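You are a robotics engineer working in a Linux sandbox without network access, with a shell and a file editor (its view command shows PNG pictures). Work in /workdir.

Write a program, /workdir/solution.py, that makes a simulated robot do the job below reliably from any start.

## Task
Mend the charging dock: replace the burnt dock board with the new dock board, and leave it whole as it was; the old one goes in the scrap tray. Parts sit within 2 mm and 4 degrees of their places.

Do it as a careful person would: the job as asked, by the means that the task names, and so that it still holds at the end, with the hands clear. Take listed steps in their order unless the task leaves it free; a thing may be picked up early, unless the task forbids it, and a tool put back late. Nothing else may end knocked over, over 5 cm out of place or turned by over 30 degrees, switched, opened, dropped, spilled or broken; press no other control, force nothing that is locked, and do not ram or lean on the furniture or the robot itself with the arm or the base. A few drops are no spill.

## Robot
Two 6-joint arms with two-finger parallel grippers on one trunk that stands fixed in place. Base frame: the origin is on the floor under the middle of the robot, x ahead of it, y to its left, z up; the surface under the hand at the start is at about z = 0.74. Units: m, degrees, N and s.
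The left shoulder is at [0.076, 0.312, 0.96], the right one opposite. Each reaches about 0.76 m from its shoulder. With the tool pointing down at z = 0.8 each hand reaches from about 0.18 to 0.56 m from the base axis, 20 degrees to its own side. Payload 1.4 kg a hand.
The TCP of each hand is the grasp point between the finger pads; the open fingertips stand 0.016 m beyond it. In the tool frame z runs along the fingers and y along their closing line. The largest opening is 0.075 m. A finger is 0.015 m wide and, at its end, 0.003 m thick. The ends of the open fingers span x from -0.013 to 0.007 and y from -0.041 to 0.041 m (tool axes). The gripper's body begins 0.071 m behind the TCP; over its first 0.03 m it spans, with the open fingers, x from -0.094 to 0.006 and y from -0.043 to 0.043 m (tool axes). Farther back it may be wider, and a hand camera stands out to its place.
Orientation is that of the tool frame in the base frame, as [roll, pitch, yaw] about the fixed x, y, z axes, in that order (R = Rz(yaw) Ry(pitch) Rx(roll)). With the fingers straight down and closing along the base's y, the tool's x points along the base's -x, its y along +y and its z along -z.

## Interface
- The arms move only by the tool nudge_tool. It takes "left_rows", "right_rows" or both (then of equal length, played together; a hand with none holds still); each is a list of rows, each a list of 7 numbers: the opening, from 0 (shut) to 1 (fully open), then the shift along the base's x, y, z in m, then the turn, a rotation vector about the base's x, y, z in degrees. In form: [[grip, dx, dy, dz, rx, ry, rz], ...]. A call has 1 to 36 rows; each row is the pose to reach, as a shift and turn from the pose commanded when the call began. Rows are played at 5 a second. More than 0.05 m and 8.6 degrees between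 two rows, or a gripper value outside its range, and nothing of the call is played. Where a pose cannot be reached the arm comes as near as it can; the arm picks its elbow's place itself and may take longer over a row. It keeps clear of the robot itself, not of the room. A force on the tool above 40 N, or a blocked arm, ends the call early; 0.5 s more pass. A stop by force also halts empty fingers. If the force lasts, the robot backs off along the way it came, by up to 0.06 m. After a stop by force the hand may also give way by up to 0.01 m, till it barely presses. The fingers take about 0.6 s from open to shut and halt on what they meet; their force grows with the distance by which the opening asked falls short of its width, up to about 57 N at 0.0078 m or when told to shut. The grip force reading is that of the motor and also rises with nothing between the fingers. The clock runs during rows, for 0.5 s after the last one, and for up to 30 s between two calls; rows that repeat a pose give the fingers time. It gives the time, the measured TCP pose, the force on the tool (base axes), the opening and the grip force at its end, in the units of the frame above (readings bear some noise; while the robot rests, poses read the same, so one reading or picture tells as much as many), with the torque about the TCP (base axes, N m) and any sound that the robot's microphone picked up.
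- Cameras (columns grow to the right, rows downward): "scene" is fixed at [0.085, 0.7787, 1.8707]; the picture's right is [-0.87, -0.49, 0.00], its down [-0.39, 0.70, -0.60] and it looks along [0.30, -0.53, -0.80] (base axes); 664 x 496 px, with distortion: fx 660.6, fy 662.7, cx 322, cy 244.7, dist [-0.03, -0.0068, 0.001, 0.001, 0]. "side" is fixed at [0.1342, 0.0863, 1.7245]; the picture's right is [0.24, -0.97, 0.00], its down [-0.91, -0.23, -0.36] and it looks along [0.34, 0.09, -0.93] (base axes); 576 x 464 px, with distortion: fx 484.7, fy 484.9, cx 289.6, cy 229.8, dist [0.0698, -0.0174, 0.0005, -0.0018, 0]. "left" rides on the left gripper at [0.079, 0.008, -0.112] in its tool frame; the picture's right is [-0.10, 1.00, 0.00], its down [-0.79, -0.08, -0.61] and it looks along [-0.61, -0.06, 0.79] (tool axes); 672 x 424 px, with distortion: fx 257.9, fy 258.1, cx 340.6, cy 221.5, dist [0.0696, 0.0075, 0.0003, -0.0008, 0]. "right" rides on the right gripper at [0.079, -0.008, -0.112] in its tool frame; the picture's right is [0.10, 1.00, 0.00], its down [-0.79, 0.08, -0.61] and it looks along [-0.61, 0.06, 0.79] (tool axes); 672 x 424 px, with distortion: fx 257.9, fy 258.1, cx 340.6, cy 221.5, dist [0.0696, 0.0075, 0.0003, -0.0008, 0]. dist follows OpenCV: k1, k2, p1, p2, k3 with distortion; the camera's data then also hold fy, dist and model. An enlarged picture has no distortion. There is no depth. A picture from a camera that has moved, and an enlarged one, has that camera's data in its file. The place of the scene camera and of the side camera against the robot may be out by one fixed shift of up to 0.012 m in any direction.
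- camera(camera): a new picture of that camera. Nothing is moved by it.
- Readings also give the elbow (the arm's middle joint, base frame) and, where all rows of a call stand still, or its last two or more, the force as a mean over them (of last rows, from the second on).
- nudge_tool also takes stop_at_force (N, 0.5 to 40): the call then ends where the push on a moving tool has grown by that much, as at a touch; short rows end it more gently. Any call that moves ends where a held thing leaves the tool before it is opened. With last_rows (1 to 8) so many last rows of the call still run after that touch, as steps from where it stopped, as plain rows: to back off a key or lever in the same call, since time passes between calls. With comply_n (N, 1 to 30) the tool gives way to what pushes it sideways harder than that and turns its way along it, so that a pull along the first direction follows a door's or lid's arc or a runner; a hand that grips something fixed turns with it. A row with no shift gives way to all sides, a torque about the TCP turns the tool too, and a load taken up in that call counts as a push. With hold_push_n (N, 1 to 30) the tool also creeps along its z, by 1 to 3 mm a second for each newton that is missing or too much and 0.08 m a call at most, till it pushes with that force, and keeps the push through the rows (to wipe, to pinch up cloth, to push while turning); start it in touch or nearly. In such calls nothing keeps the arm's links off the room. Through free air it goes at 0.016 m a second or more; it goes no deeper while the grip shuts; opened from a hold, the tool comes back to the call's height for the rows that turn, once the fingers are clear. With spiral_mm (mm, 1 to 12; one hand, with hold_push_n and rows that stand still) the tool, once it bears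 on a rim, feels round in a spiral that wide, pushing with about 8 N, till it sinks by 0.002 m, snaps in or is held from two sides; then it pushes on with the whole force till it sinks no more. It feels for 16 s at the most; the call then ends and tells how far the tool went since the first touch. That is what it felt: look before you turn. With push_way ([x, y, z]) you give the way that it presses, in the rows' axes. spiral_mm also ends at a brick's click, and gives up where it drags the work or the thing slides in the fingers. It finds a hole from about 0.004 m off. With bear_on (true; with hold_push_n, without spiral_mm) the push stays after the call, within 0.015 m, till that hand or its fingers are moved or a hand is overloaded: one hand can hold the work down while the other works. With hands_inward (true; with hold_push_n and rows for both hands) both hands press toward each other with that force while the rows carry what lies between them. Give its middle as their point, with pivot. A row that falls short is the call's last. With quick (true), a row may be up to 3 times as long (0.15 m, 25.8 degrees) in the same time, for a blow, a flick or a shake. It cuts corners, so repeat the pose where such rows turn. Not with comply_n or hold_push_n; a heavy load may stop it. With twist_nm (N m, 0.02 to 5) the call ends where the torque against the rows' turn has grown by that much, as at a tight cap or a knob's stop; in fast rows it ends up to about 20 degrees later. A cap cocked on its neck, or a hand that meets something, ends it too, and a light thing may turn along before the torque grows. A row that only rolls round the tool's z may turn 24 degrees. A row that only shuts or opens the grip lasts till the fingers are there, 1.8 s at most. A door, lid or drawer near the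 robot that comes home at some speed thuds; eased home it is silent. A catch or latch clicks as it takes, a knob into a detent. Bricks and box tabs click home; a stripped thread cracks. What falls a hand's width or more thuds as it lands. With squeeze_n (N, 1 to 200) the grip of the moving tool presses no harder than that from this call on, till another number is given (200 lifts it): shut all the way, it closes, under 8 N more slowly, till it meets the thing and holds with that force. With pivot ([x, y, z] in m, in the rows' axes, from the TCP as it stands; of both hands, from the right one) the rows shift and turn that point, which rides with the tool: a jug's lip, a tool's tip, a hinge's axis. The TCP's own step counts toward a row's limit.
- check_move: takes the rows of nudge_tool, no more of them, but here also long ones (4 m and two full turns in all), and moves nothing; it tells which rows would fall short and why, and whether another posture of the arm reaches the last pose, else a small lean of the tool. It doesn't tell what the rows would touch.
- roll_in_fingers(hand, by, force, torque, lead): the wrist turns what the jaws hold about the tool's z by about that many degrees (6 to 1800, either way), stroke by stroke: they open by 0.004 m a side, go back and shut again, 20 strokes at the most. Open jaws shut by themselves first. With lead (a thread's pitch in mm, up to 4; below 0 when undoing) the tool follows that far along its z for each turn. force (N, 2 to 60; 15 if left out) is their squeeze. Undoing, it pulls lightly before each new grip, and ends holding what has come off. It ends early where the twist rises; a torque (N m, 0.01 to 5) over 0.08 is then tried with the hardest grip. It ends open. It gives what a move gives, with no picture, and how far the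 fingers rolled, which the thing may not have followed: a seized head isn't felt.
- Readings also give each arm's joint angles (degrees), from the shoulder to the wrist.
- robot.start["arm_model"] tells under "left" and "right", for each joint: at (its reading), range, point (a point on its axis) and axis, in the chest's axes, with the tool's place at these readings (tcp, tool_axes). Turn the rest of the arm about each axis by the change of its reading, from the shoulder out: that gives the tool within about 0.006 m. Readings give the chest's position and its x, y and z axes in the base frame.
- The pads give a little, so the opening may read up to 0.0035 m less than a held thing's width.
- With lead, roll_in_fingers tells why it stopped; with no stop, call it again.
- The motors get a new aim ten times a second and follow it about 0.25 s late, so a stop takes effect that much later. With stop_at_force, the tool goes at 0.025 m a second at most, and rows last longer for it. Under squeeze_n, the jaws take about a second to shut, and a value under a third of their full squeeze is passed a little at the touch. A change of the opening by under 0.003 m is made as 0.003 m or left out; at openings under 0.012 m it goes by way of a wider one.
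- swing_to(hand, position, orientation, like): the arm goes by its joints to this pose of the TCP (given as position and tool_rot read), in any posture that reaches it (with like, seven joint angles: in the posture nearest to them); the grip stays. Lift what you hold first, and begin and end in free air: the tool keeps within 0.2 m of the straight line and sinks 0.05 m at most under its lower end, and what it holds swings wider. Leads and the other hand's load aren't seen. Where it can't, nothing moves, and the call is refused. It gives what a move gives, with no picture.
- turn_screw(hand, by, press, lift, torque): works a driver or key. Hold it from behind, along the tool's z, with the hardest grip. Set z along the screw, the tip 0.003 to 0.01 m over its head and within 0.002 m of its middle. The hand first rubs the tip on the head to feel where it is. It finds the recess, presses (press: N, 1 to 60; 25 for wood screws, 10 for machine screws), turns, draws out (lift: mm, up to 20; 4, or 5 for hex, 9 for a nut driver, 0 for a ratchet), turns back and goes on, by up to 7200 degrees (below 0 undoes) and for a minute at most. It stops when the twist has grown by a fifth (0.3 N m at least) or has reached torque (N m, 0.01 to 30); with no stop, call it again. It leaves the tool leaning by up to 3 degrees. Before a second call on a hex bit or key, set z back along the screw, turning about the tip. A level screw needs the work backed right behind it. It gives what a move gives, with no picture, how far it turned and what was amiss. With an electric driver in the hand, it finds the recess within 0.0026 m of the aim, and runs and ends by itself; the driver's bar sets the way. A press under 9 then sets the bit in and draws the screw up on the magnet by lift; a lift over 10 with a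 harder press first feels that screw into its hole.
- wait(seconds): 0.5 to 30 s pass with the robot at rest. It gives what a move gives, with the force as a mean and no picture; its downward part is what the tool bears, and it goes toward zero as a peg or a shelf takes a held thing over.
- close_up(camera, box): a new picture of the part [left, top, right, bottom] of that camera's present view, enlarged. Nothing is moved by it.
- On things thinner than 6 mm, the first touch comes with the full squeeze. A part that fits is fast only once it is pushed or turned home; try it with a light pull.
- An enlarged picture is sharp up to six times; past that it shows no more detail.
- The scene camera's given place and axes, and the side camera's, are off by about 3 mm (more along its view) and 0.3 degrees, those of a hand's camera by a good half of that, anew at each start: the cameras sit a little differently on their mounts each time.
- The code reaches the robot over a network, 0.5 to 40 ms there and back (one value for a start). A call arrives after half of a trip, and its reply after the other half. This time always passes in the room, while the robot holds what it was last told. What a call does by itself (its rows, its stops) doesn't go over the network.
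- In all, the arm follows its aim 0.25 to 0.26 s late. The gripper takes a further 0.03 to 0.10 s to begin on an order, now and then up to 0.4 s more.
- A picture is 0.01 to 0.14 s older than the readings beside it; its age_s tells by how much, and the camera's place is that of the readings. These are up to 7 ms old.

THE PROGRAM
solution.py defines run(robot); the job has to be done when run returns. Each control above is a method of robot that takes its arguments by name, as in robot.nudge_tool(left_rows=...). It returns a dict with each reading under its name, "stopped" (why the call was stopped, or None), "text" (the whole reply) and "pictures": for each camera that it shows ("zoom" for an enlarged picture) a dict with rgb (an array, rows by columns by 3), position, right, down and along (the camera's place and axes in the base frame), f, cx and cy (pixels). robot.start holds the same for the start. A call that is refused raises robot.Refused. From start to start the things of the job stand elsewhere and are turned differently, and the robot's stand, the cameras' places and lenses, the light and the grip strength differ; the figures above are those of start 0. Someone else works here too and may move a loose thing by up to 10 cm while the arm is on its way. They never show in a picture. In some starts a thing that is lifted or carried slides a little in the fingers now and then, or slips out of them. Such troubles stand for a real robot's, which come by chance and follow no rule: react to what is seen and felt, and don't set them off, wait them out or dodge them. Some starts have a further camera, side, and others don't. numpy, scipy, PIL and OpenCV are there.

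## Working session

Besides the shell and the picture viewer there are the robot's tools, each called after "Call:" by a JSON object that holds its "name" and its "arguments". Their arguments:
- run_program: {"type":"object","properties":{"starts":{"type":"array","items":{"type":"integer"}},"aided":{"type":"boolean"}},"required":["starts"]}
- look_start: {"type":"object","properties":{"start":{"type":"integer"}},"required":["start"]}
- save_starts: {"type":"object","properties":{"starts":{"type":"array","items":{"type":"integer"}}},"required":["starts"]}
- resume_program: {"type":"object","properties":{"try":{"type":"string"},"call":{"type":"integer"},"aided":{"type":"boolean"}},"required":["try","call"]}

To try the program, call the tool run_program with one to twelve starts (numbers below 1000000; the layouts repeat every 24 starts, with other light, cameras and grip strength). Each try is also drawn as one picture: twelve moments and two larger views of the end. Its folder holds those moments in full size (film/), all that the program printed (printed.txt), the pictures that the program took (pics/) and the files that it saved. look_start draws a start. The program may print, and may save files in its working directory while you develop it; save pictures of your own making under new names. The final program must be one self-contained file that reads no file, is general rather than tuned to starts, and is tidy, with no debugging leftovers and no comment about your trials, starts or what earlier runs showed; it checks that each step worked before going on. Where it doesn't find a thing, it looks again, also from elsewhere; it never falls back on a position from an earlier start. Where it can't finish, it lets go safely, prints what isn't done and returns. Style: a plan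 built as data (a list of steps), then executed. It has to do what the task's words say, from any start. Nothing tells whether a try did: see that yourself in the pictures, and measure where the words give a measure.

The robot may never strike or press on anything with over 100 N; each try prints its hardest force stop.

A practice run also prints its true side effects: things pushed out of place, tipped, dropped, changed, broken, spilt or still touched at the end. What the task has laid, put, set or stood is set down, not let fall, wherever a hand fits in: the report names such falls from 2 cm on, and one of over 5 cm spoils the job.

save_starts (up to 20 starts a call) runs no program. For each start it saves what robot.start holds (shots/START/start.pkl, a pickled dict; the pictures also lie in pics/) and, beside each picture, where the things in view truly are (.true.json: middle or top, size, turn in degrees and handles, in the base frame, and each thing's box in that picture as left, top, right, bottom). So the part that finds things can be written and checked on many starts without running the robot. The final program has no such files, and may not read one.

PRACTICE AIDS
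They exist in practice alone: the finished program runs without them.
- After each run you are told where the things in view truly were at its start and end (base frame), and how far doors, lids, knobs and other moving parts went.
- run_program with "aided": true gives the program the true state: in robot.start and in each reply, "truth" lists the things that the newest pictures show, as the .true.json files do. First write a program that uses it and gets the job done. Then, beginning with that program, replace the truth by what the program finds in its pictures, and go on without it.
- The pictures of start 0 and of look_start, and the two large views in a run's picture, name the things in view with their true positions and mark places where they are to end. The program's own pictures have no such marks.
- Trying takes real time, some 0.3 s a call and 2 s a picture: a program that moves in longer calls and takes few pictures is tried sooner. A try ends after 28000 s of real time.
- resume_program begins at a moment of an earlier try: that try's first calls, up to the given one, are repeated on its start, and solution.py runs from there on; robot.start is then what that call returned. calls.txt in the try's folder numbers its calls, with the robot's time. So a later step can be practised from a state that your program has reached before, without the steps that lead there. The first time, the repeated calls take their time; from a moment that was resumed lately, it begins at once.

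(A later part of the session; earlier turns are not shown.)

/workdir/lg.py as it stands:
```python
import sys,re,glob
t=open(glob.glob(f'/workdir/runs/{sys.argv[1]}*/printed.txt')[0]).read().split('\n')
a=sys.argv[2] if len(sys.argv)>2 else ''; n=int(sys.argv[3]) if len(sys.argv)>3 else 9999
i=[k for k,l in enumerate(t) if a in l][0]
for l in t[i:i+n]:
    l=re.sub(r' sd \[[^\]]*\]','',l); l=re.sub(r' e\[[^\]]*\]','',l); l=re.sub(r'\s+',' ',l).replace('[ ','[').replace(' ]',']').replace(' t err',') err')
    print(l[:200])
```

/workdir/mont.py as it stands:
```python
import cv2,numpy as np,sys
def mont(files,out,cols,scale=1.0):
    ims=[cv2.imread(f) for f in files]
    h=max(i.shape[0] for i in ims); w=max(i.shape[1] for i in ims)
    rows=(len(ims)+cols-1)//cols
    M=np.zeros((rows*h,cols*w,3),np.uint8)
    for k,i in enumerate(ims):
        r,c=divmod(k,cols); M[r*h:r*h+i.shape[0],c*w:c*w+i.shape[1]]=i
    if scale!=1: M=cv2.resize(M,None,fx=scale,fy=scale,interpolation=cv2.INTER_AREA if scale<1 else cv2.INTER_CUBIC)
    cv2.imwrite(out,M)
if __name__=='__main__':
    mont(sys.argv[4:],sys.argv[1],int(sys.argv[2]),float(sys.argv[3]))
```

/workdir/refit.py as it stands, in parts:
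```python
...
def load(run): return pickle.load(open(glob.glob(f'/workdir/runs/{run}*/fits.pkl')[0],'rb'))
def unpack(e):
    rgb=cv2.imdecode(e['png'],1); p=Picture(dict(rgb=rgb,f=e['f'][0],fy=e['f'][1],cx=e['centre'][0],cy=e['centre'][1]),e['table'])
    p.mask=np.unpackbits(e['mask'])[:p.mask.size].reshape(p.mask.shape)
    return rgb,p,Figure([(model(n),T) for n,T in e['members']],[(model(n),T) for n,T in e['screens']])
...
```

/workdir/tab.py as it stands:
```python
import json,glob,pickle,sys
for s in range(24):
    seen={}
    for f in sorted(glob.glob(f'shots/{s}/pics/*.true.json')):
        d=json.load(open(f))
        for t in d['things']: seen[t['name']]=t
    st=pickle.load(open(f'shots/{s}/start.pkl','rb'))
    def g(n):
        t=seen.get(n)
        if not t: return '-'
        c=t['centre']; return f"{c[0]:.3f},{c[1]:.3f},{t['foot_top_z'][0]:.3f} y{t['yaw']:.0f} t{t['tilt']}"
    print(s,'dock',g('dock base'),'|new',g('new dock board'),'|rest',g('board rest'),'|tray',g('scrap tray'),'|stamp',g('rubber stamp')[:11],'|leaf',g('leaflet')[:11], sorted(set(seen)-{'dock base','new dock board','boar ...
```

```bash
cd /workdir && ls runs/020_start11 | tr '\n' ' ' | head -c 3000; python3 tab.py
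```

```text
calls.txt f003_leaflet.jpg f004_tray.jpg f005_rest.jpg f006_stamp.jpg f007_base.jpg f008_newboard.jpg f021_base.jpg f021_cover.jpg f022_base.jpg f022_cover.jpg f023_base.jpg f023_cover.jpg f024_cover.jpg f025_base.jpg f026_base.jpg f027_base.jpg f028_base.jpg f029_base.jpg f030_base.jpg f033_cover.jpg f034_cover.jpg f035_cover.jpg f038_base.jpg f038_weight.jpg f039_base.jpg f039_weight.jpg f040_base.jpg f040_weight.jpg f041_weight.jpg f042_weight.jpg f043_weight.jpg f044_weight.jpg f047_base.jpg f047_burntboard.jpg f048_base.jpg f048_burntboard.jpg f049_base.jpg f049_burntboard.jpg f050_burntboard.jpg f051_burntboard.jpg f052_burntboard.jpg f053_burntboard.jpg f056_burntboard.jpg f057_burntboard.jpg f058_burntboard.jpg f059_burntboard.jpg f060_burntboard.jpg f061_burntboard.jpg f061_tray.jpg f062_burntboard.jpg f065_newboard.jpg f066_newboard.jpg f067_newboard.jpg f068_newboard.jpg f069_newboard.jpg f070_newboard.jpg f071_newboard.jpg f074_newboard.jpg f075_newboard.jpg f076_newboard.jpg f077_newboard.jpg f078_newboard.jpg f079_base.jpg f079_newboard.jpg f080_base.jpg f080_newboard.jpg f081_base.jpg f081_newboard.jpg f082_base.jpg f082_newboard.jpg f083_base.jpg f083_newboard.jpg f084_base.jpg f084_newboard.jpg f085_base.jpg f085_newboard.jpg f088_weight.jpg f089_weight.jpg f090_weight.jpg f091_weight.jpg f092_weight.jpg f093_base.jpg f093_weight.jpg f094_base.jpg f094_weight.jpg f095_base.jpg f095_weight.jpg f096_base.jpg f096_weight.jpg f097_base.jpg f097_weight.jpg f098_base.jpg f098_weight.jpg f099_base.jpg f099_weight.jpg f102_cover.jpg f103_cover.jpg f104_cover.jpg f105_cover.jpg f106_cover.jpg f107_base.jpg f107_cover.jpg f108_base.jpg f108_cover.jpg f109_base.jpg f109_cover.jpg f122_base.jpg f133_cover.jpg f134_cover.jpg f137_cover.jpg f138_cover.jpg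 f139_cover.jpg f140_cover.jpg f141_cover.jpg f142_base.jpg f142_cover.jpg f143_base.jpg f143_cover.jpg f144_base.jpg f144_cover.jpg f145_base.jpg f145_cover.jpg f146_base.jpg f146_cover.jpg f147_base.jpg f147_cover.jpg f148_base.jpg f148_cover.jpg f149_base.jpg f149_cover.jpg f150_base.jpg f150_cover.jpg f151_base.jpg f151_cover.jpg f152_base.jpg f152_cover.jpg f153_base.jpg f153_cover.jpg f154_base.jpg f154_cover.jpg f155_base.jpg f155_cover.jpg f156_base.jpg f156_cover.jpg f157_base.jpg f157_cover.jpg f158_base.jpg f158_cover.jpg f159_base.jpg f159_cover.jpg f160_base.jpg f160_cover.jpg f161_base.jpg f161_cover.jpg f162_base.jpg f162_cover.jpg f165_cover.jpg f166_cover.jpg f169_cover.jpg f170_cover.jpg f171_cover.jpg f172_cover.jpg f173_cover.jpg f174_base.jpg f174_cover.jpg f175_base.jpg f175_cover.jpg f176_base.jpg f176_cover.jpg f177_base.jpg f177_cover.jpg f178_base.jpg f178_cover.jpg f179_base.jpg f179_cover.jpg f180_base.jpg f180_cover.jpg f181_base.jpg f181_cover.jpg f182_base.jpg f182_cover.jpg f183_base.jpg f183_cover.jpg f184_base.jpg f184_cover.jpg f185_base.jpg f185_cover.jpg f186_base.jpg f186_cover.jpg f187_base.jpg f187_cover.jpg f188_base.jpg f188_cover.jpg f189_base.jpg f180 dock 0.545,0.067,0.740 y-50 t0 |new 0.423,0.079,0.740 y150 t0 |rest 0.505,0.320,0.740 y-86 t0 |tray 0.525,-0.170,0.740 y-93 t0 |stamp 0.325,0.100 |leaf - [] True [-0.0001, 0.0, 0.96]
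1 dock 0.527,0.126,0.740 y-134 t0 |new 0.464,0.251,0.740 y50 t0 |rest 0.505,0.370,0.740 y-86 t0 |tray 0.525,-0.120,0.740 y-93 t0 |stamp 0.325,0.150 |leaf - [] True [0.0001, 0.0, 0.9601]
2 dock 0.480,0.028,0.740 y-97 t0 |new 0.529,0.163,0.740 y31 t0 |rest 0.505,0.270,0.740 y-86 t0 |tray 0.525,-0.220,0.740 y-93 t0 |stamp 0.325,0.050 |leaf 0.727,0.097 [] True [0.0, -0.0001, 0.9601]
3 dock 0.507,0.103,0.740 y-67 t0 |new 0.698,0.303,0.746 y-25 t0 |rest 0.657,0.278,0.740 y-109 t0 |tray 0.656,0.066,0.740 y130 t0 |stamp 0.425,0.100 |leaf - [] True [-0.0002, 0.0002, 0.9599]
4 dock 0.427,0.087,0.740 y-102 t0 |new 0.549,0.156,0.740 y-76 t0 |rest 0.505,0.370,0.740 y-86 t0 |tray 0.525,-0.120,0.740 y-93 t0 |stamp 0.325,0.150 |leaf - [] True [-0.0001, 0.0002, 0.9601]
5 dock 0.568,0.129,0.740 y-114 t0 |new 0.520,0.420,0.740 y-95 t9 |rest 0.546,0.348,0.740 y-111 t0 |tray 0.525,-0.170,0.740 y-93 t0 |stamp 0.325,0.100 |leaf - [] True [0.0001, -0.0001, 0.9601]
6 dock 0.518,0.109,0.740 y-119 t0 |new 0.634,0.346,0.740 y30 t0 |rest 0.555,0.320,0.740 y-86 t0 |tray 0.575,-0.170,0.740 y-93 t0 |stamp 0.375,0.100 |leaf - [] True [-0.0001, 0.0001, 0.96]
7 dock 0.536,0.180,0.740 y-55 t0 |new 0.693,0.332,0.740 y83 t8 |rest 0.655,0.273,0.740 y-96 t0 |tray 0.575,-0.170,0.740 y-93 t0 |stamp 0.375,0.100 |leaf - [] True [0.0, 0.0002, 0.9601]
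8 dock 0.520,0.031,0.740 y-97 t0 |new 0.584,0.204,0.740 y-175 t0 |rest 0.555,0.320,0.740 y-86 t0 |tray 0.575,-0.170,0.740 y-93 t0 |stamp 0.375,0.100 |leaf - [] True [0.0001, -0.0002, 0.9598]
9 dock 0.567,0.190,0.740 y-80 t0 |new 0.502,0.389,0.740 y150 t13 |rest 0.491,0.337,0.740 y-114 t0 |tray 0.525,-0.120,0.740 y-93 t0 |stamp 0.325,0.150 |leaf 0.725,0.169 [] True [0.0, 0.0001, 0.96]
10 dock 0.443,0.128,0.740 y-93 t0 |new 0.601,0.258,0.740 y16 t0 |rest 0.505,0.320,0.740 y-86 t0 |tray 0.525,-0.170,0.740 y-93 t0 |stamp 0.325,0.100 |leaf - [] True [0.0, -0.0001, 0.9601]
11 dock 0.431,0.141,0.740 y-69 t0 |new 0.564,0.145,0.740 y123 t0 |rest 0.505,0.270,0.740 y-86 t0 |tray 0.525,-0.220,0.740 y-93 t0 |stamp 0.325,0.050 |leaf - [] True [-0.0001, 0.0, 0.9599]
12 dock 0.440,-0.001,0.740 y-72 t0 |new 0.597,0.339,0.740 y130 t6 |rest 0.530,0.315,0.740 y-101 t0 |tray 0.525,-0.220,0.740 y-93 t0 |stamp 0.325,0.050 |leaf 0.726,-0.08 [] True [-0.0001, 0.0001, 0.9602]
13 dock 0.441,0.189,0.740 y-84 t0 |new 0.494,0.071,0.740 y-127 t0 |rest 0.505,0.370,0.740 y-86 t0 |tray 0.525,-0.120,0.740 y-93 t0 |stamp 0.325,0.150 |leaf - [] True [0.0002, -0.0, 0.9601]
14 dock 0.489,-0.047,0.740 y-91 t0 |new 0.557,0.166,0.740 y66 t0 |rest 0.505,0.270,0.740 y-86 t0 |tray 0.525,-0.220,0.740 y-93 t0 |stamp 0.325,0.050 |leaf - [] True [0.0001, -0.0001, 0.96]
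15 dock 0.467,0.058,0.740 y-88 t0 |new 0.501,0.261,0.740 y173 t6 |rest 0.563,0.203,0.740 y-92 t0 |tray 0.525,-0.220,0.740 y-93 t0 |stamp 0.325,0.050 |leaf - [] True [0.0, 0.0001, 0.9599]
16 dock 0.439,0.038,0.740 y-103 t0 |new 0.578,0.104,0.740 y17 t0 |rest 0.505,0.220,0.740 y-86 t0 |tray 0.525,-0.270,0.740 y-93 t0 |stamp 0.325,0.000 |leaf - [] True [-0.0001, -0.0001, 0.96]
17 dock 0.424,0.064,0.740 y-100 t0 |new 0.345,0.330,0.740 y59 t10 |rest 0.382,0.291,0.740 y-124 t0 |tray 0.525,-0.170,0.740 y-93 t0 |stamp 0.325,0.100 |leaf 0.730,0.015 [] True [-0.0001, -0.0001, 0.9601]
18 dock 0.478,0.030,0.740 y-64 t0 |new 0.632,0.266,0.740 y105 t0 |rest 0.555,0.320,0.740 y-86 t0 |tray 0.575,-0.170,0.740 y-93 t0 |stamp 0.375,0.100 |leaf - [] True [0.0002, 0.0, 0.9599]
19 dock 0.455,0.043,0.740 y-80 t0 |new 0.478,0.274,0.740 y68 t6 |rest 0.440,0.228,0.740 y-50 t0 |tray 0.525,-0.270,0.740 y-93 t0 |stamp 0.325,0.000 |leaf - [] True [-0.0002, -0.0002, 0.9601]
20 dock 0.443,0.237,0.740 y-114 t0 |new 0.496,0.068,0.740 y-20 t0 |rest 0.505,0.370,0.740 y-86 t0 |tray 0.525,-0.120,0.740 y-93 t0 |stamp 0.325,0.150 |leaf - [] True [-0.0001, 0.0001, 0.96]
21 dock 0.493,-0.085,0.740 y-74 t0 |new 0.488,0.132,0.740 y85 t0 |rest 0.555,0.170,0.740 y-86 t0 |tray 0.575,-0.320,0.740 y-93 t0 |stamp 0.375,-0.05 |leaf - [] True [-0.0, -0.0, 0.9601]
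22 dock 0.481,0.092,0.740 y-132 t0 |new 0.574,-0.036,0.740 y-157 t0 |rest 0.555,0.270,0.740 y-86 t0 |tray 0.575,-0.220,0.740 y-93 t0 |stamp 0.375,0.050 |leaf - [] True [0.0, 0.0, 0.9602]
23 dock 0.493,0.144,0.740 y-102 t0 |new 0.483,0.391,0.740 y42 t8 |rest 0.520,0.354,0.740 y-115 t0 |tray 0.575,-0.170,0.740 y-93 t0 |stamp 0.375,0.100 |leaf - [] True [0.0, -0.0001, 0.96]
```

```bash
cd /workdir && R=runs/020_start11; python3 mont.py v/m.png 3 1 $R/f107_base.jpg $R/f109_base.jpg $R/f145_base.jpg $R/f147_base.jpg $R/f151_base.jpg $R/f153_base.jpg
```

```text
(no output)
```

View /workdir/v/m.png

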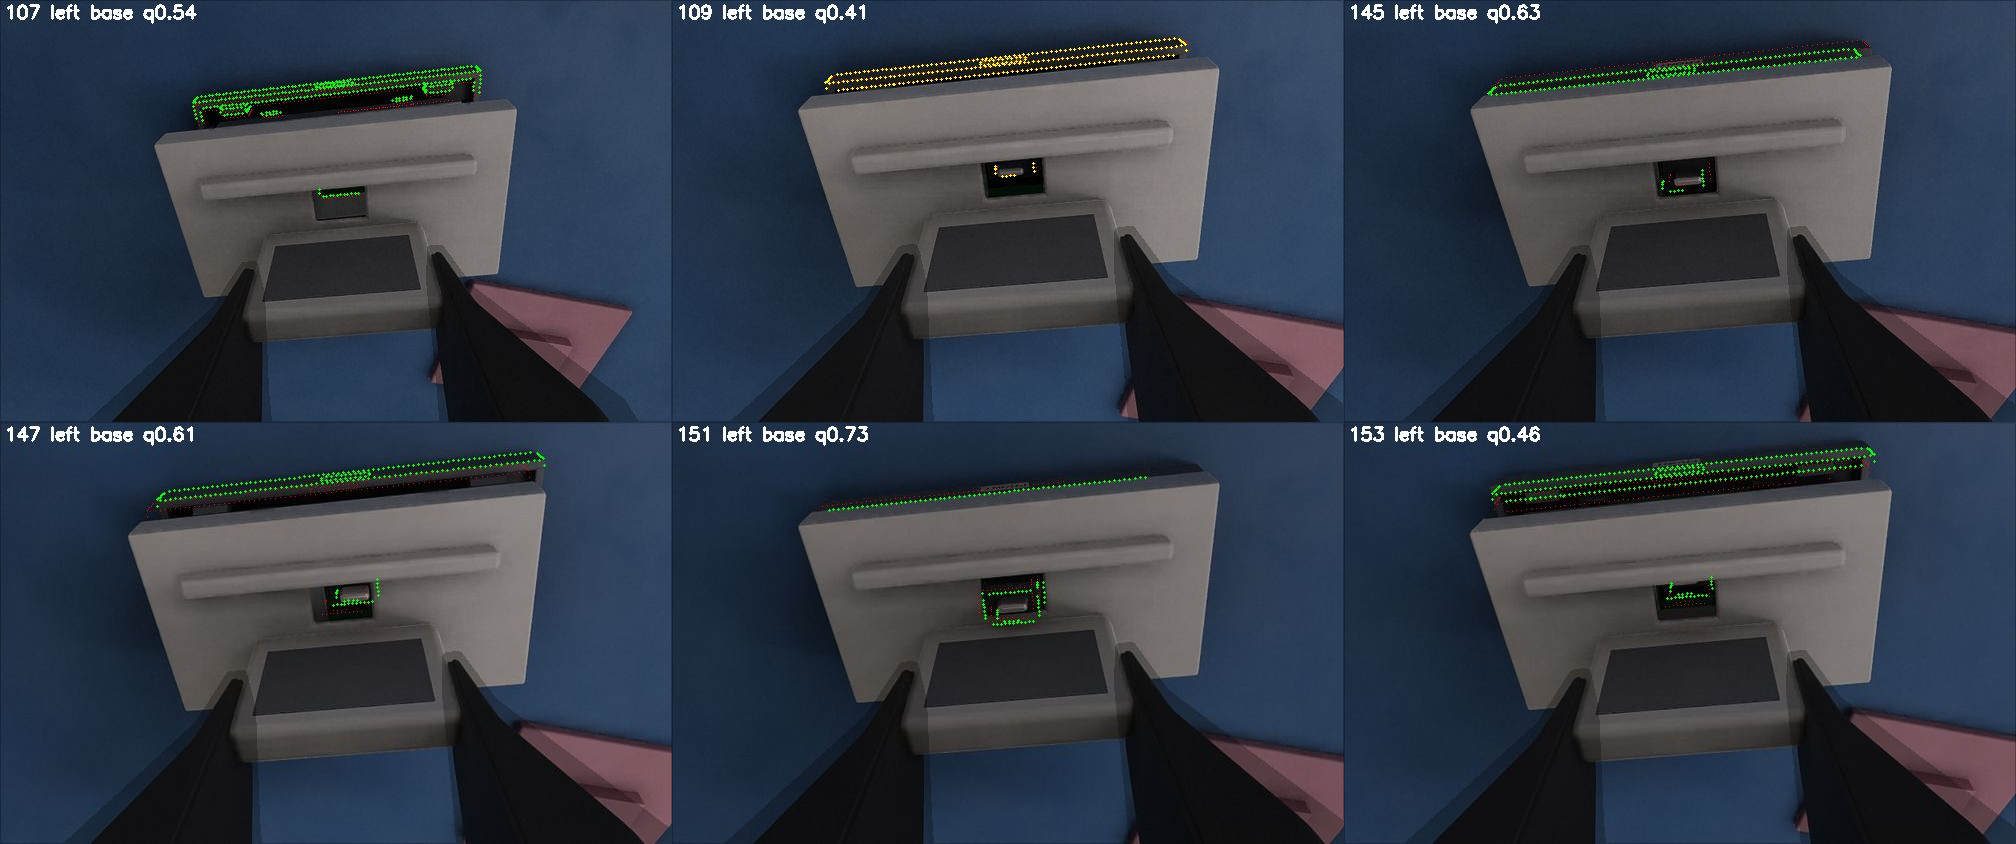

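```bash
cd /workdir && cat > t14.py <<'E'
from refit import *
L=load('020')
ims=[]
for k in (107,109,145):
    e=[e for e in L if e['pic']==k and e['name']=='base'][0]
    rgb,p,fig=unpack(e)
    im=cv2.resize(rgb[20:200,110:570,::-1],None,fx=3.5,fy=3.5,interpolation=cv2.INTER_CUBIC)
    ims.append((255*(im/255.)**.45).astype(np.uint8))
cv2.imwrite('v/a.png',np.vstack(ims))
E
python3 t14.py
```

```text
(no output)
```

View /workdir/v/a.png

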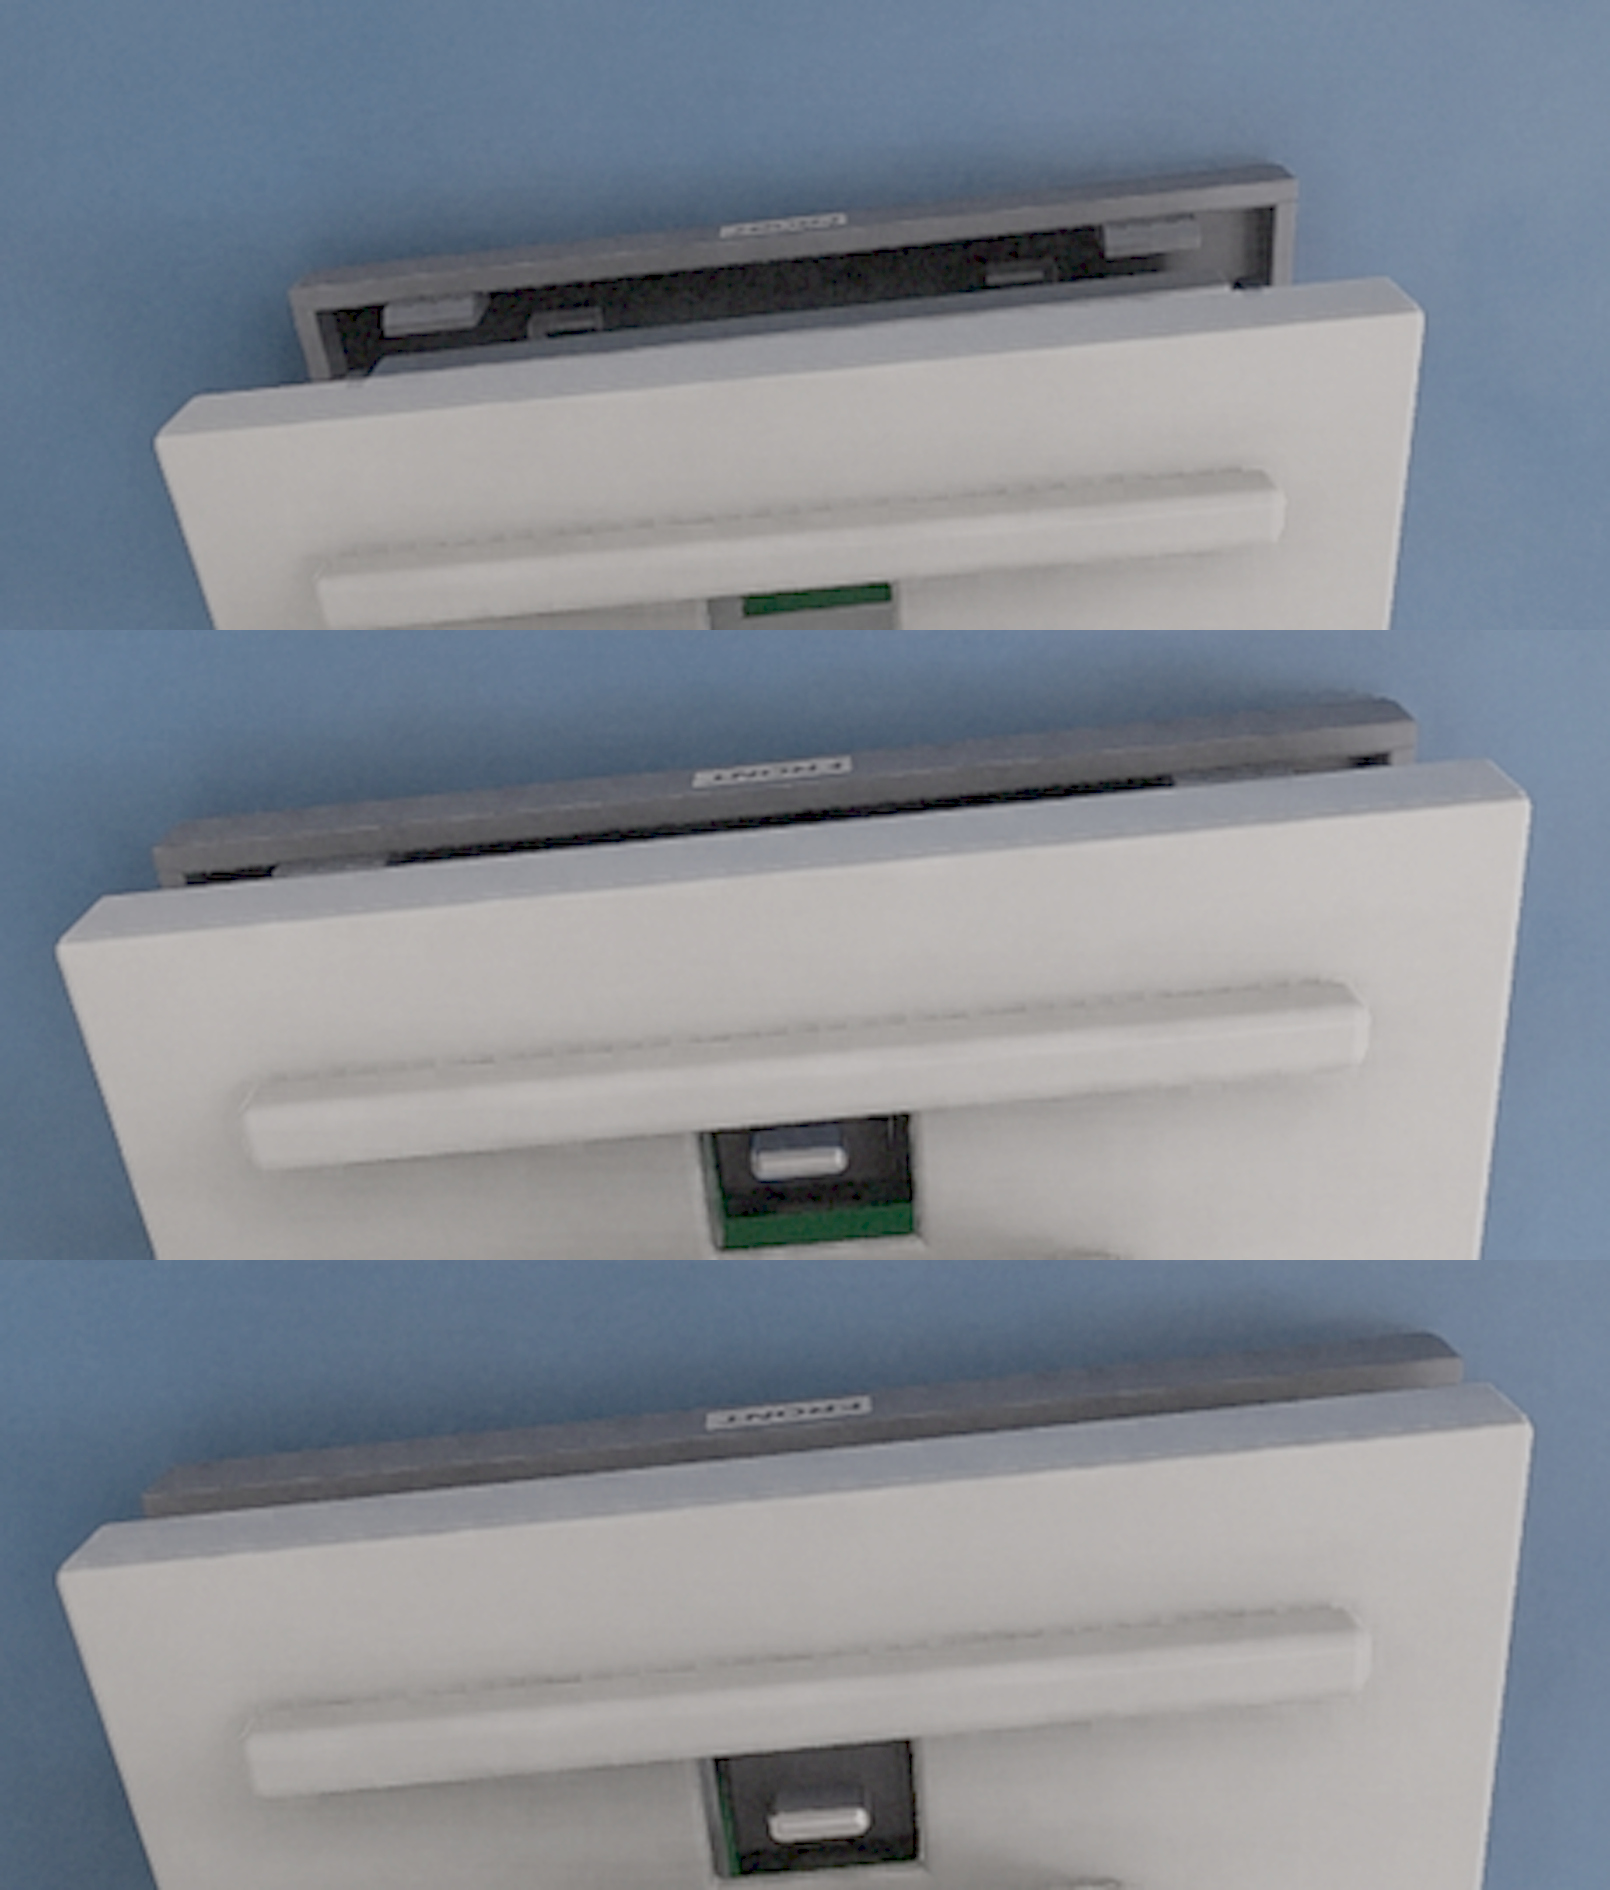

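```bash
cd /workdir && python3 lg.py 020 "STEP seat the cover" 900 | grep -A3 " lower c" | grep -v "^--" | cut -c1-190; tail -5 runs/020_start11/printed.txt
```

```text
 lower c335 cover [-0. -0.3 -0.7 0.1 -0. -0.1] F[1.6, 0.4, 6.2]
 bear c336 left 0 F[1.6, -0.3, 2.2] [268.9 235.6 793.4] w55.1
 fingers c337 left (0.075,) -> 75.1 0.0N
 settle c338 left (269,235,92.3 y-150.2) err [0.7 -0.8 1.7] 0.4 F[-0.1, 0.2, -0.2]
 lower c375 cover [1. 0.6 5.2 0. 0. -0.1] F[-1.3, 0.7, 5.0]
 bear c376 left 2.5 F[0.5, -0.7, 3.3] [453.1 154.1 808.] w55.1
 see#147 c377 left cover ok q0.78 s0.91 c0.84 inn [0. -0. 0. -0. -0. 0.] (444,150,16.2 y-68.6 t0.7) err [10.6 11.2 0.1] 0.4 tt2 [0.2 1.2 5.9 0.1 0. 0.]
 see#147 c377 left base ok q0.61 s1.00 c0.78 inn [-3.9 -2.7 -0.2 -0.3 0.7 0.2] (443,150,0.1 y-68.4 t0.6) err [13.6 8.3 0.3] 0.6 tt0 
 lower c391 cover [-1. -1.9 0.8 -0.2 0. 0.] F[-1.4, 0.1, 2.2]
 bear c392 left 2.5 F[1.0, -0.2, 4.3] [450.2 155.5 802.8] w55.1
 see#151 c393 left cover ok q0.84 s0.91 c0.83 inn [0. 0. 0. -0. 0. 0.] (441,151,11.0 y-68.4 t0.3) err [11.6 10.5 -1.1] 0.6 tt1 [-1.7 -1.5 0.7 -0.3 -0.1 0.1]
 see#151 c393 left base ok q0.73 s1.00 c0.85 inn [-1.6 1.1 0.2 0.1 0.1 0.2] (443,151,0.1 y-68.5 t0.6) err [12.9 9.8 0.3] 0.5 tt0 
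 lower c410 cover [-0.1 -0.5 4.2 -0.1 0. 0.1] F[-0.2, 1.0, 3.1]
 bear c411 left 2.5 F[1.4, -1.1, 2.5] [450. 156.1 806.6] w55.1
 see#155 c412 left cover ok q0.83 s0.91 c0.84 inn [-0. 0. -0. 0. 0. 0.] (440,152,15.0 y-68.4 t0.6) err [11.1 9.1 -1.2] 0.6 tt0 [-1.2 0.3 4.4 0. 0.1 0.2]
 see#155 c412 left base ok q0.68 s1.00 c0.88 inn [0.4 2. -2.7 -0.2 -0.1 0.1] (440,151,0.1 y-68.6 t0.9) err [10.4 9.6 0.3] 0.4 tt0 
 lower c429 cover [0.7 0.4 6.7 0.1 -0.2 0.1] F[0.7, 0.8, 3.6]
 bear c430 left 2.5 F[2.2, -0.6, 4.3] [451.7 155. 808.9] w55.1
 see#159 c431 left cover ok q0.78 s0.91 c0.83 inn [0. -0. 0. -0. -0. -0.] (441,150,17.4 y-68.4 t1.1) err [10.8 6.8 1.3] 0.6 tt0 [0.6 0.6 7.2 0.1 -0.3 0.2]
 see#159 c431 left base ok q0.58 s1.00 c0.77 inn [1.3 0.5 -0.2 -0.1 -0.2 0.] (441,150,0.0 y-68.6 t1.1) err [10.8 9.3 0.2] 0.4 tt0 
 lower c437 cover [1.2 1.3 7.5 0.4 -0.4 0.] F[0.2, 0.5, 5.4]
 bear c438 left 2.5 F[0.4, 0.6, 1.8] [453.3 155. 809.7] w55.1
 see#162 c439 left cover ok q0.78 s0.91 c0.83 inn [0. -0. -0. -0. 0. 0.] (443,150,18.1 y-68.6 t1.0) err [10.4 7.8 2.] 0.4 tt0 [0.7 1.7 8. 0.3 -0.4 0.]
 see#162 c439 left base ok q0.61 s1.00 c0.75 inn [-2.1 -1.7 0.7 0.2 0.1 0.] (440,151,0.0 y-68.5 t1.1) err [10.2 9.7 0.2] 0.5 tt0 
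 lower c448 cover [-0.5 -0.2 1. -0.1 0.1 -0.] F[-0.4, 1.0, 3.6]
 bear c449 left 0 F[-0.2, -1.1, -0.8] [268.5 235.7 792.9] w55.1
 fingers c450 left (0.075,) -> 75.1 0.0N
 settle c451 left (270,236,90.3 y-150.2) err [1.7 0.3 -0.2] 0.3 F[-0.6, -1.1, -0.9]
 lower c490 cover [1.3 -1.6 1.1 -0.4 -0.5 -0.2] F[0.9, 0.8, 4.6]
 bear c491 left 2.5 F[-0.4, 1.1, 2.8] [448.1 153.6 802.3] w55.1
 see#179 c492 left cover ok q0.85 s0.89 c0.82 inn [0. 0. 0. 0. -0. 0.] (440,150,11.3 y-68.5 t1.1) err [9.9 10.1 0.2] 0.5 tt1 [1. -1.7 0.9 -0.5 -0.7 -0.1]
 see#179 c492 left base ok q0.69 s1.00 c0.88 inn [-0. 1.1 0.2 0.2 0. 0.1] (441,151,0.2 y-68.3 t0.4) err [10.9 10.2 0.4] 0.7 tt0 
 lower c509 cover [1.8 1.3 4.5 0.2 -0.7 0.] F[0.6, -0.5, 2.1]
 bear c510 left 2.5 F[1.5, 0.4, 2.0] [450.9 154.3 806.3] w55.1
 see#183 c511 left cover ok q0.83 s0.90 c0.81 inn [0. 0. 0. 0. -0. -0.] (443,150,15.2 y-68.3 t0.7) err [11.9 8.8 1.] 0.7 tt1 [1.5 1.6 4.8 0.2 -0.7 0.]
 see#183 c511 left base ok q0.69 s1.00 c0.86 inn [2.2 3.4 -2.3 0. -0.3 0.1] (441,151,0.2 y-68.3 t0.4) err [11.5 10.1 0.4] 0.7 tt0 
 lower c523 cover [-0.7 -0.5 8.4 -0.3 -0.2 -0.] F[0.3, 1.4, 5.1]
 bear c524 left 2.5 F[-1.2, -0.3, 1.4] [449.1 155.5 810.3] w55.1
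 see#187 c525 left cover ok q0.79 s0.90 c0.83 inn [0. -0. -0. -0. -0. -0.] (441,152,19.3 y-68.4 t0.8) err [10. 9.1 3.1] 0.6 tt1 [-1. -0.7 8.9 -0.2 -0.4 -0.]
 see#187 c525 left base ok q0.61 s1.00 c0.86 inn [0.5 -0.1 0.3 -0.1 -0.1 -0.] (442,151,0.2 y-68.4 t0.5) err [11.8 10.9 0.4] 0.6 tt0 
 lower c541 cover [-0.8 -2.1 7.2 -0.3 0.1 -0.] F[-1.3, 0.1, 4.9]
 bear c542 left 2.5 F[0.5, 0.1, 2.2] [448.2 154.5 808.9] w55.1
 see#191 c543 left cover ok q0.81 s0.90 c0.82 inn [-0. -0. 0. -0. 0. 0.] (440,151,17.9 y-68.4 t0.7) err [4. 11.3 1.7] 0.6 tt2 [-1.1 -1.9 7.5 -0.2 0.1 -0.]
 see#191 c543 left base ok q0.62 s1.00 c0.19 inn [0.1 2.6 0.1 0.5 -0.1 -0.1] (442,151,0.2 y-68.5 t0.5) err [12.1 11.1 0.3] 0.5 tt0 
 lower c559 cover [0. -0.4 6.8 -0.1 0.1 -0.1] F[-0.9, -1.7, 5.5]
 bear c560 left 2.5 F[-1.7, -1.4, 3.3] [450. 154.3 808.4] w55.1
 see#195 c561 left cover ok q0.80 s0.90 c0.83 inn [0. -0. 0. -0. -0. -0.] (442,151,17.4 y-68.5 t0.5) err [-0.1 11. 1.2] 0.5 tt3 [-0.1 -0.4 7. -0. 0.1 -0.1]
 see#195 c561 left base ok q0.55 s1.00 c0.20 inn [0. 1.3 0.3 0.2 -0. -0.1] (442,151,0.2 y-68.5 t0.5) err [5.2 9.2 0.4] 0.5 tt0 
 lower c572 cover [-0. 0.7 2.8 0.2 -0.1 -0.1] F[1.0, 1.0, 10.8]
 bear c573 left 0 F[-0.5, 0.5, 0.5] [267.8 234.6 794.2] w55.1
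 fingers c574 left (0.075,) -> 75.1 0.0N
 settle c575 left (268,233,93.5 y-150.4) err [0.7 -1. 1.7] 0.2 F[0.7, 0.2, -1.2]
 lower c612 cover [0.3 -0.5 2.4 -0.2 -0.2 0.2] F[-1.7, 0.3, 2.2]
 bear c613 left 2.5 F[-0.7, -0.7, 1.4] [454.6 155.4 809.] w55.1
 see#212 c614 left cover ok q0.80 s0.92 c0.84 inn [0. -0. 0. -0. 0. 0.] (444,151,12.9 y-68.4 t0.2) err [5.4 7.2 0.8] 0.6 tt1 [-0.3 -0.3 2.3 -0.2 -0.2 0.3]
 see#212 c614 left base ok q0.57 s1.00 c0.90 inn [-0.4 1.9 -0.4 0.4 -0. 0.3] (445,151,0.4 y-68.5 t0.1) err [4.9 7.1 0.5] 0.5 tt0 
 lower c658 cover [-0.1 0.5 2.1 0.1 0. 0.] F[0.2, 0.2, 2.5]
 bear c659 left 2.5 F[0.5, -0.1, 3.8] [444.5 152.1 819.4] w55.1
 see#226 c660 left cover ok q0.85 s0.93 c0.82 inn [-0. 0. -0. 0. 0. 0.] (443,152,12.6 y-68.7 t1.7) err [3. 8.5 -0.6] 0.3 tt2 [-0.4 0.5 2. 0.2 0.1 0.1]
 see#226 c660 left base ok q0.61 s1.00 c0.80 inn [-0.5 0.4 -0.9 -2.9 0.9 0.4] (444,152,0.1 y-68.4 t1.6) err [3.8 9. 0.3] 0.6 tt0 
 lower c676 cover [-0.1 -1.4 5.2 -0.1 0.1 0.] F[-0.5, -0.3, 4.8]
 bear c677 left 2.5 F[0.6, -0.3, 4.1] [446. 152.1 822.6] w55.1
 see#230 c678 left cover ok q0.81 s0.93 c0.84 inn [0. -0. -0. -0. 0. 0.] (442,152,15.9 y-68.6 t1.4) err [0.1 9.4 -0.3] 0.4 tt1 [-0.3 -1.5 5.3 -0.1 0.1 0.]
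 see#230 c678 left base ok q0.62 s1.00 c0.84 inn [0.3 -0.9 1. -0.2 -0.1 -0.] (443,152,0.3 y-68.6 t1.3) err [2.9 9.2 0.5] 0.4 tt0 
 lower c693 cover [0.6 -0.9 2.9 0.1 -0.1 -0.1] F[-0.1, 0.3, 2.8]
 bear c694 left 2.5 F[-0.9, 0.3, 2.8] [445.8 152.5 820.2] w55.1
 see#234 c695 left cover ok q0.84 s0.93 c0.82 inn [-0. -0. -0. -0. -0. 0.] (442,152,13.5 y-68.5 t0.8) err [2.3 8.6 1.3] 0.5 tt1 [-0.4 -0.8 2.9 -0. -0.2 -0.]
 see#234 c695 left base ok q0.63 s1.00 c0.81 inn [3.5 2.9 2.1 0.2 -0.6 -0.1] (443,152,0.4 y-68.5 t1.0) err [3.4 7.7 0.6] 0.5 tt0 
 lower c706 cover [-0.8 -1. -1. -0.1 0.1 -0.1] F[-0.4, -0.1, 3.9]
 bear c707 left 0 F[0.5, 0.0, 1.6] [261.6 232. 805.9] w55.1
 fingers c708 left (0.075,) -> 75.1 0.2N
 settle c709 left (262,232,104.2 y-150.6) err [0.7 -0.7 0.6] 0.2 F[0.4, 0.0, -0.1]
  settle c709 left (262,232,104.2 y-150.6 t err [ 0.7 -0.7  0.6] 0.2 F[0.4, 0.0, -0.1] e[ 0.   0.1  0.1  0.   0.  -0. ]
  see#240 c710 left cover ok q0.69 s1.00 c0.77 inn [-0.7 -1.4 -2.5 -1.7  1.1 -0.1] sd [3.  3.1 1.7 1.1 1.1 1.6] (270,228,-0.0 y-60.2 t0.0) err [ 6.5  4.2 -0.2] -0.2 tt0 
  travel c711 left (251,329,231.2 y155.3 t179.7) err [ 1.1 -1.1  1.2]
Not done: seat the cover; press the cover home; put the dock back where it stood; take the hands clear.
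calls 711 pics 240 time 763 cpu 116
```

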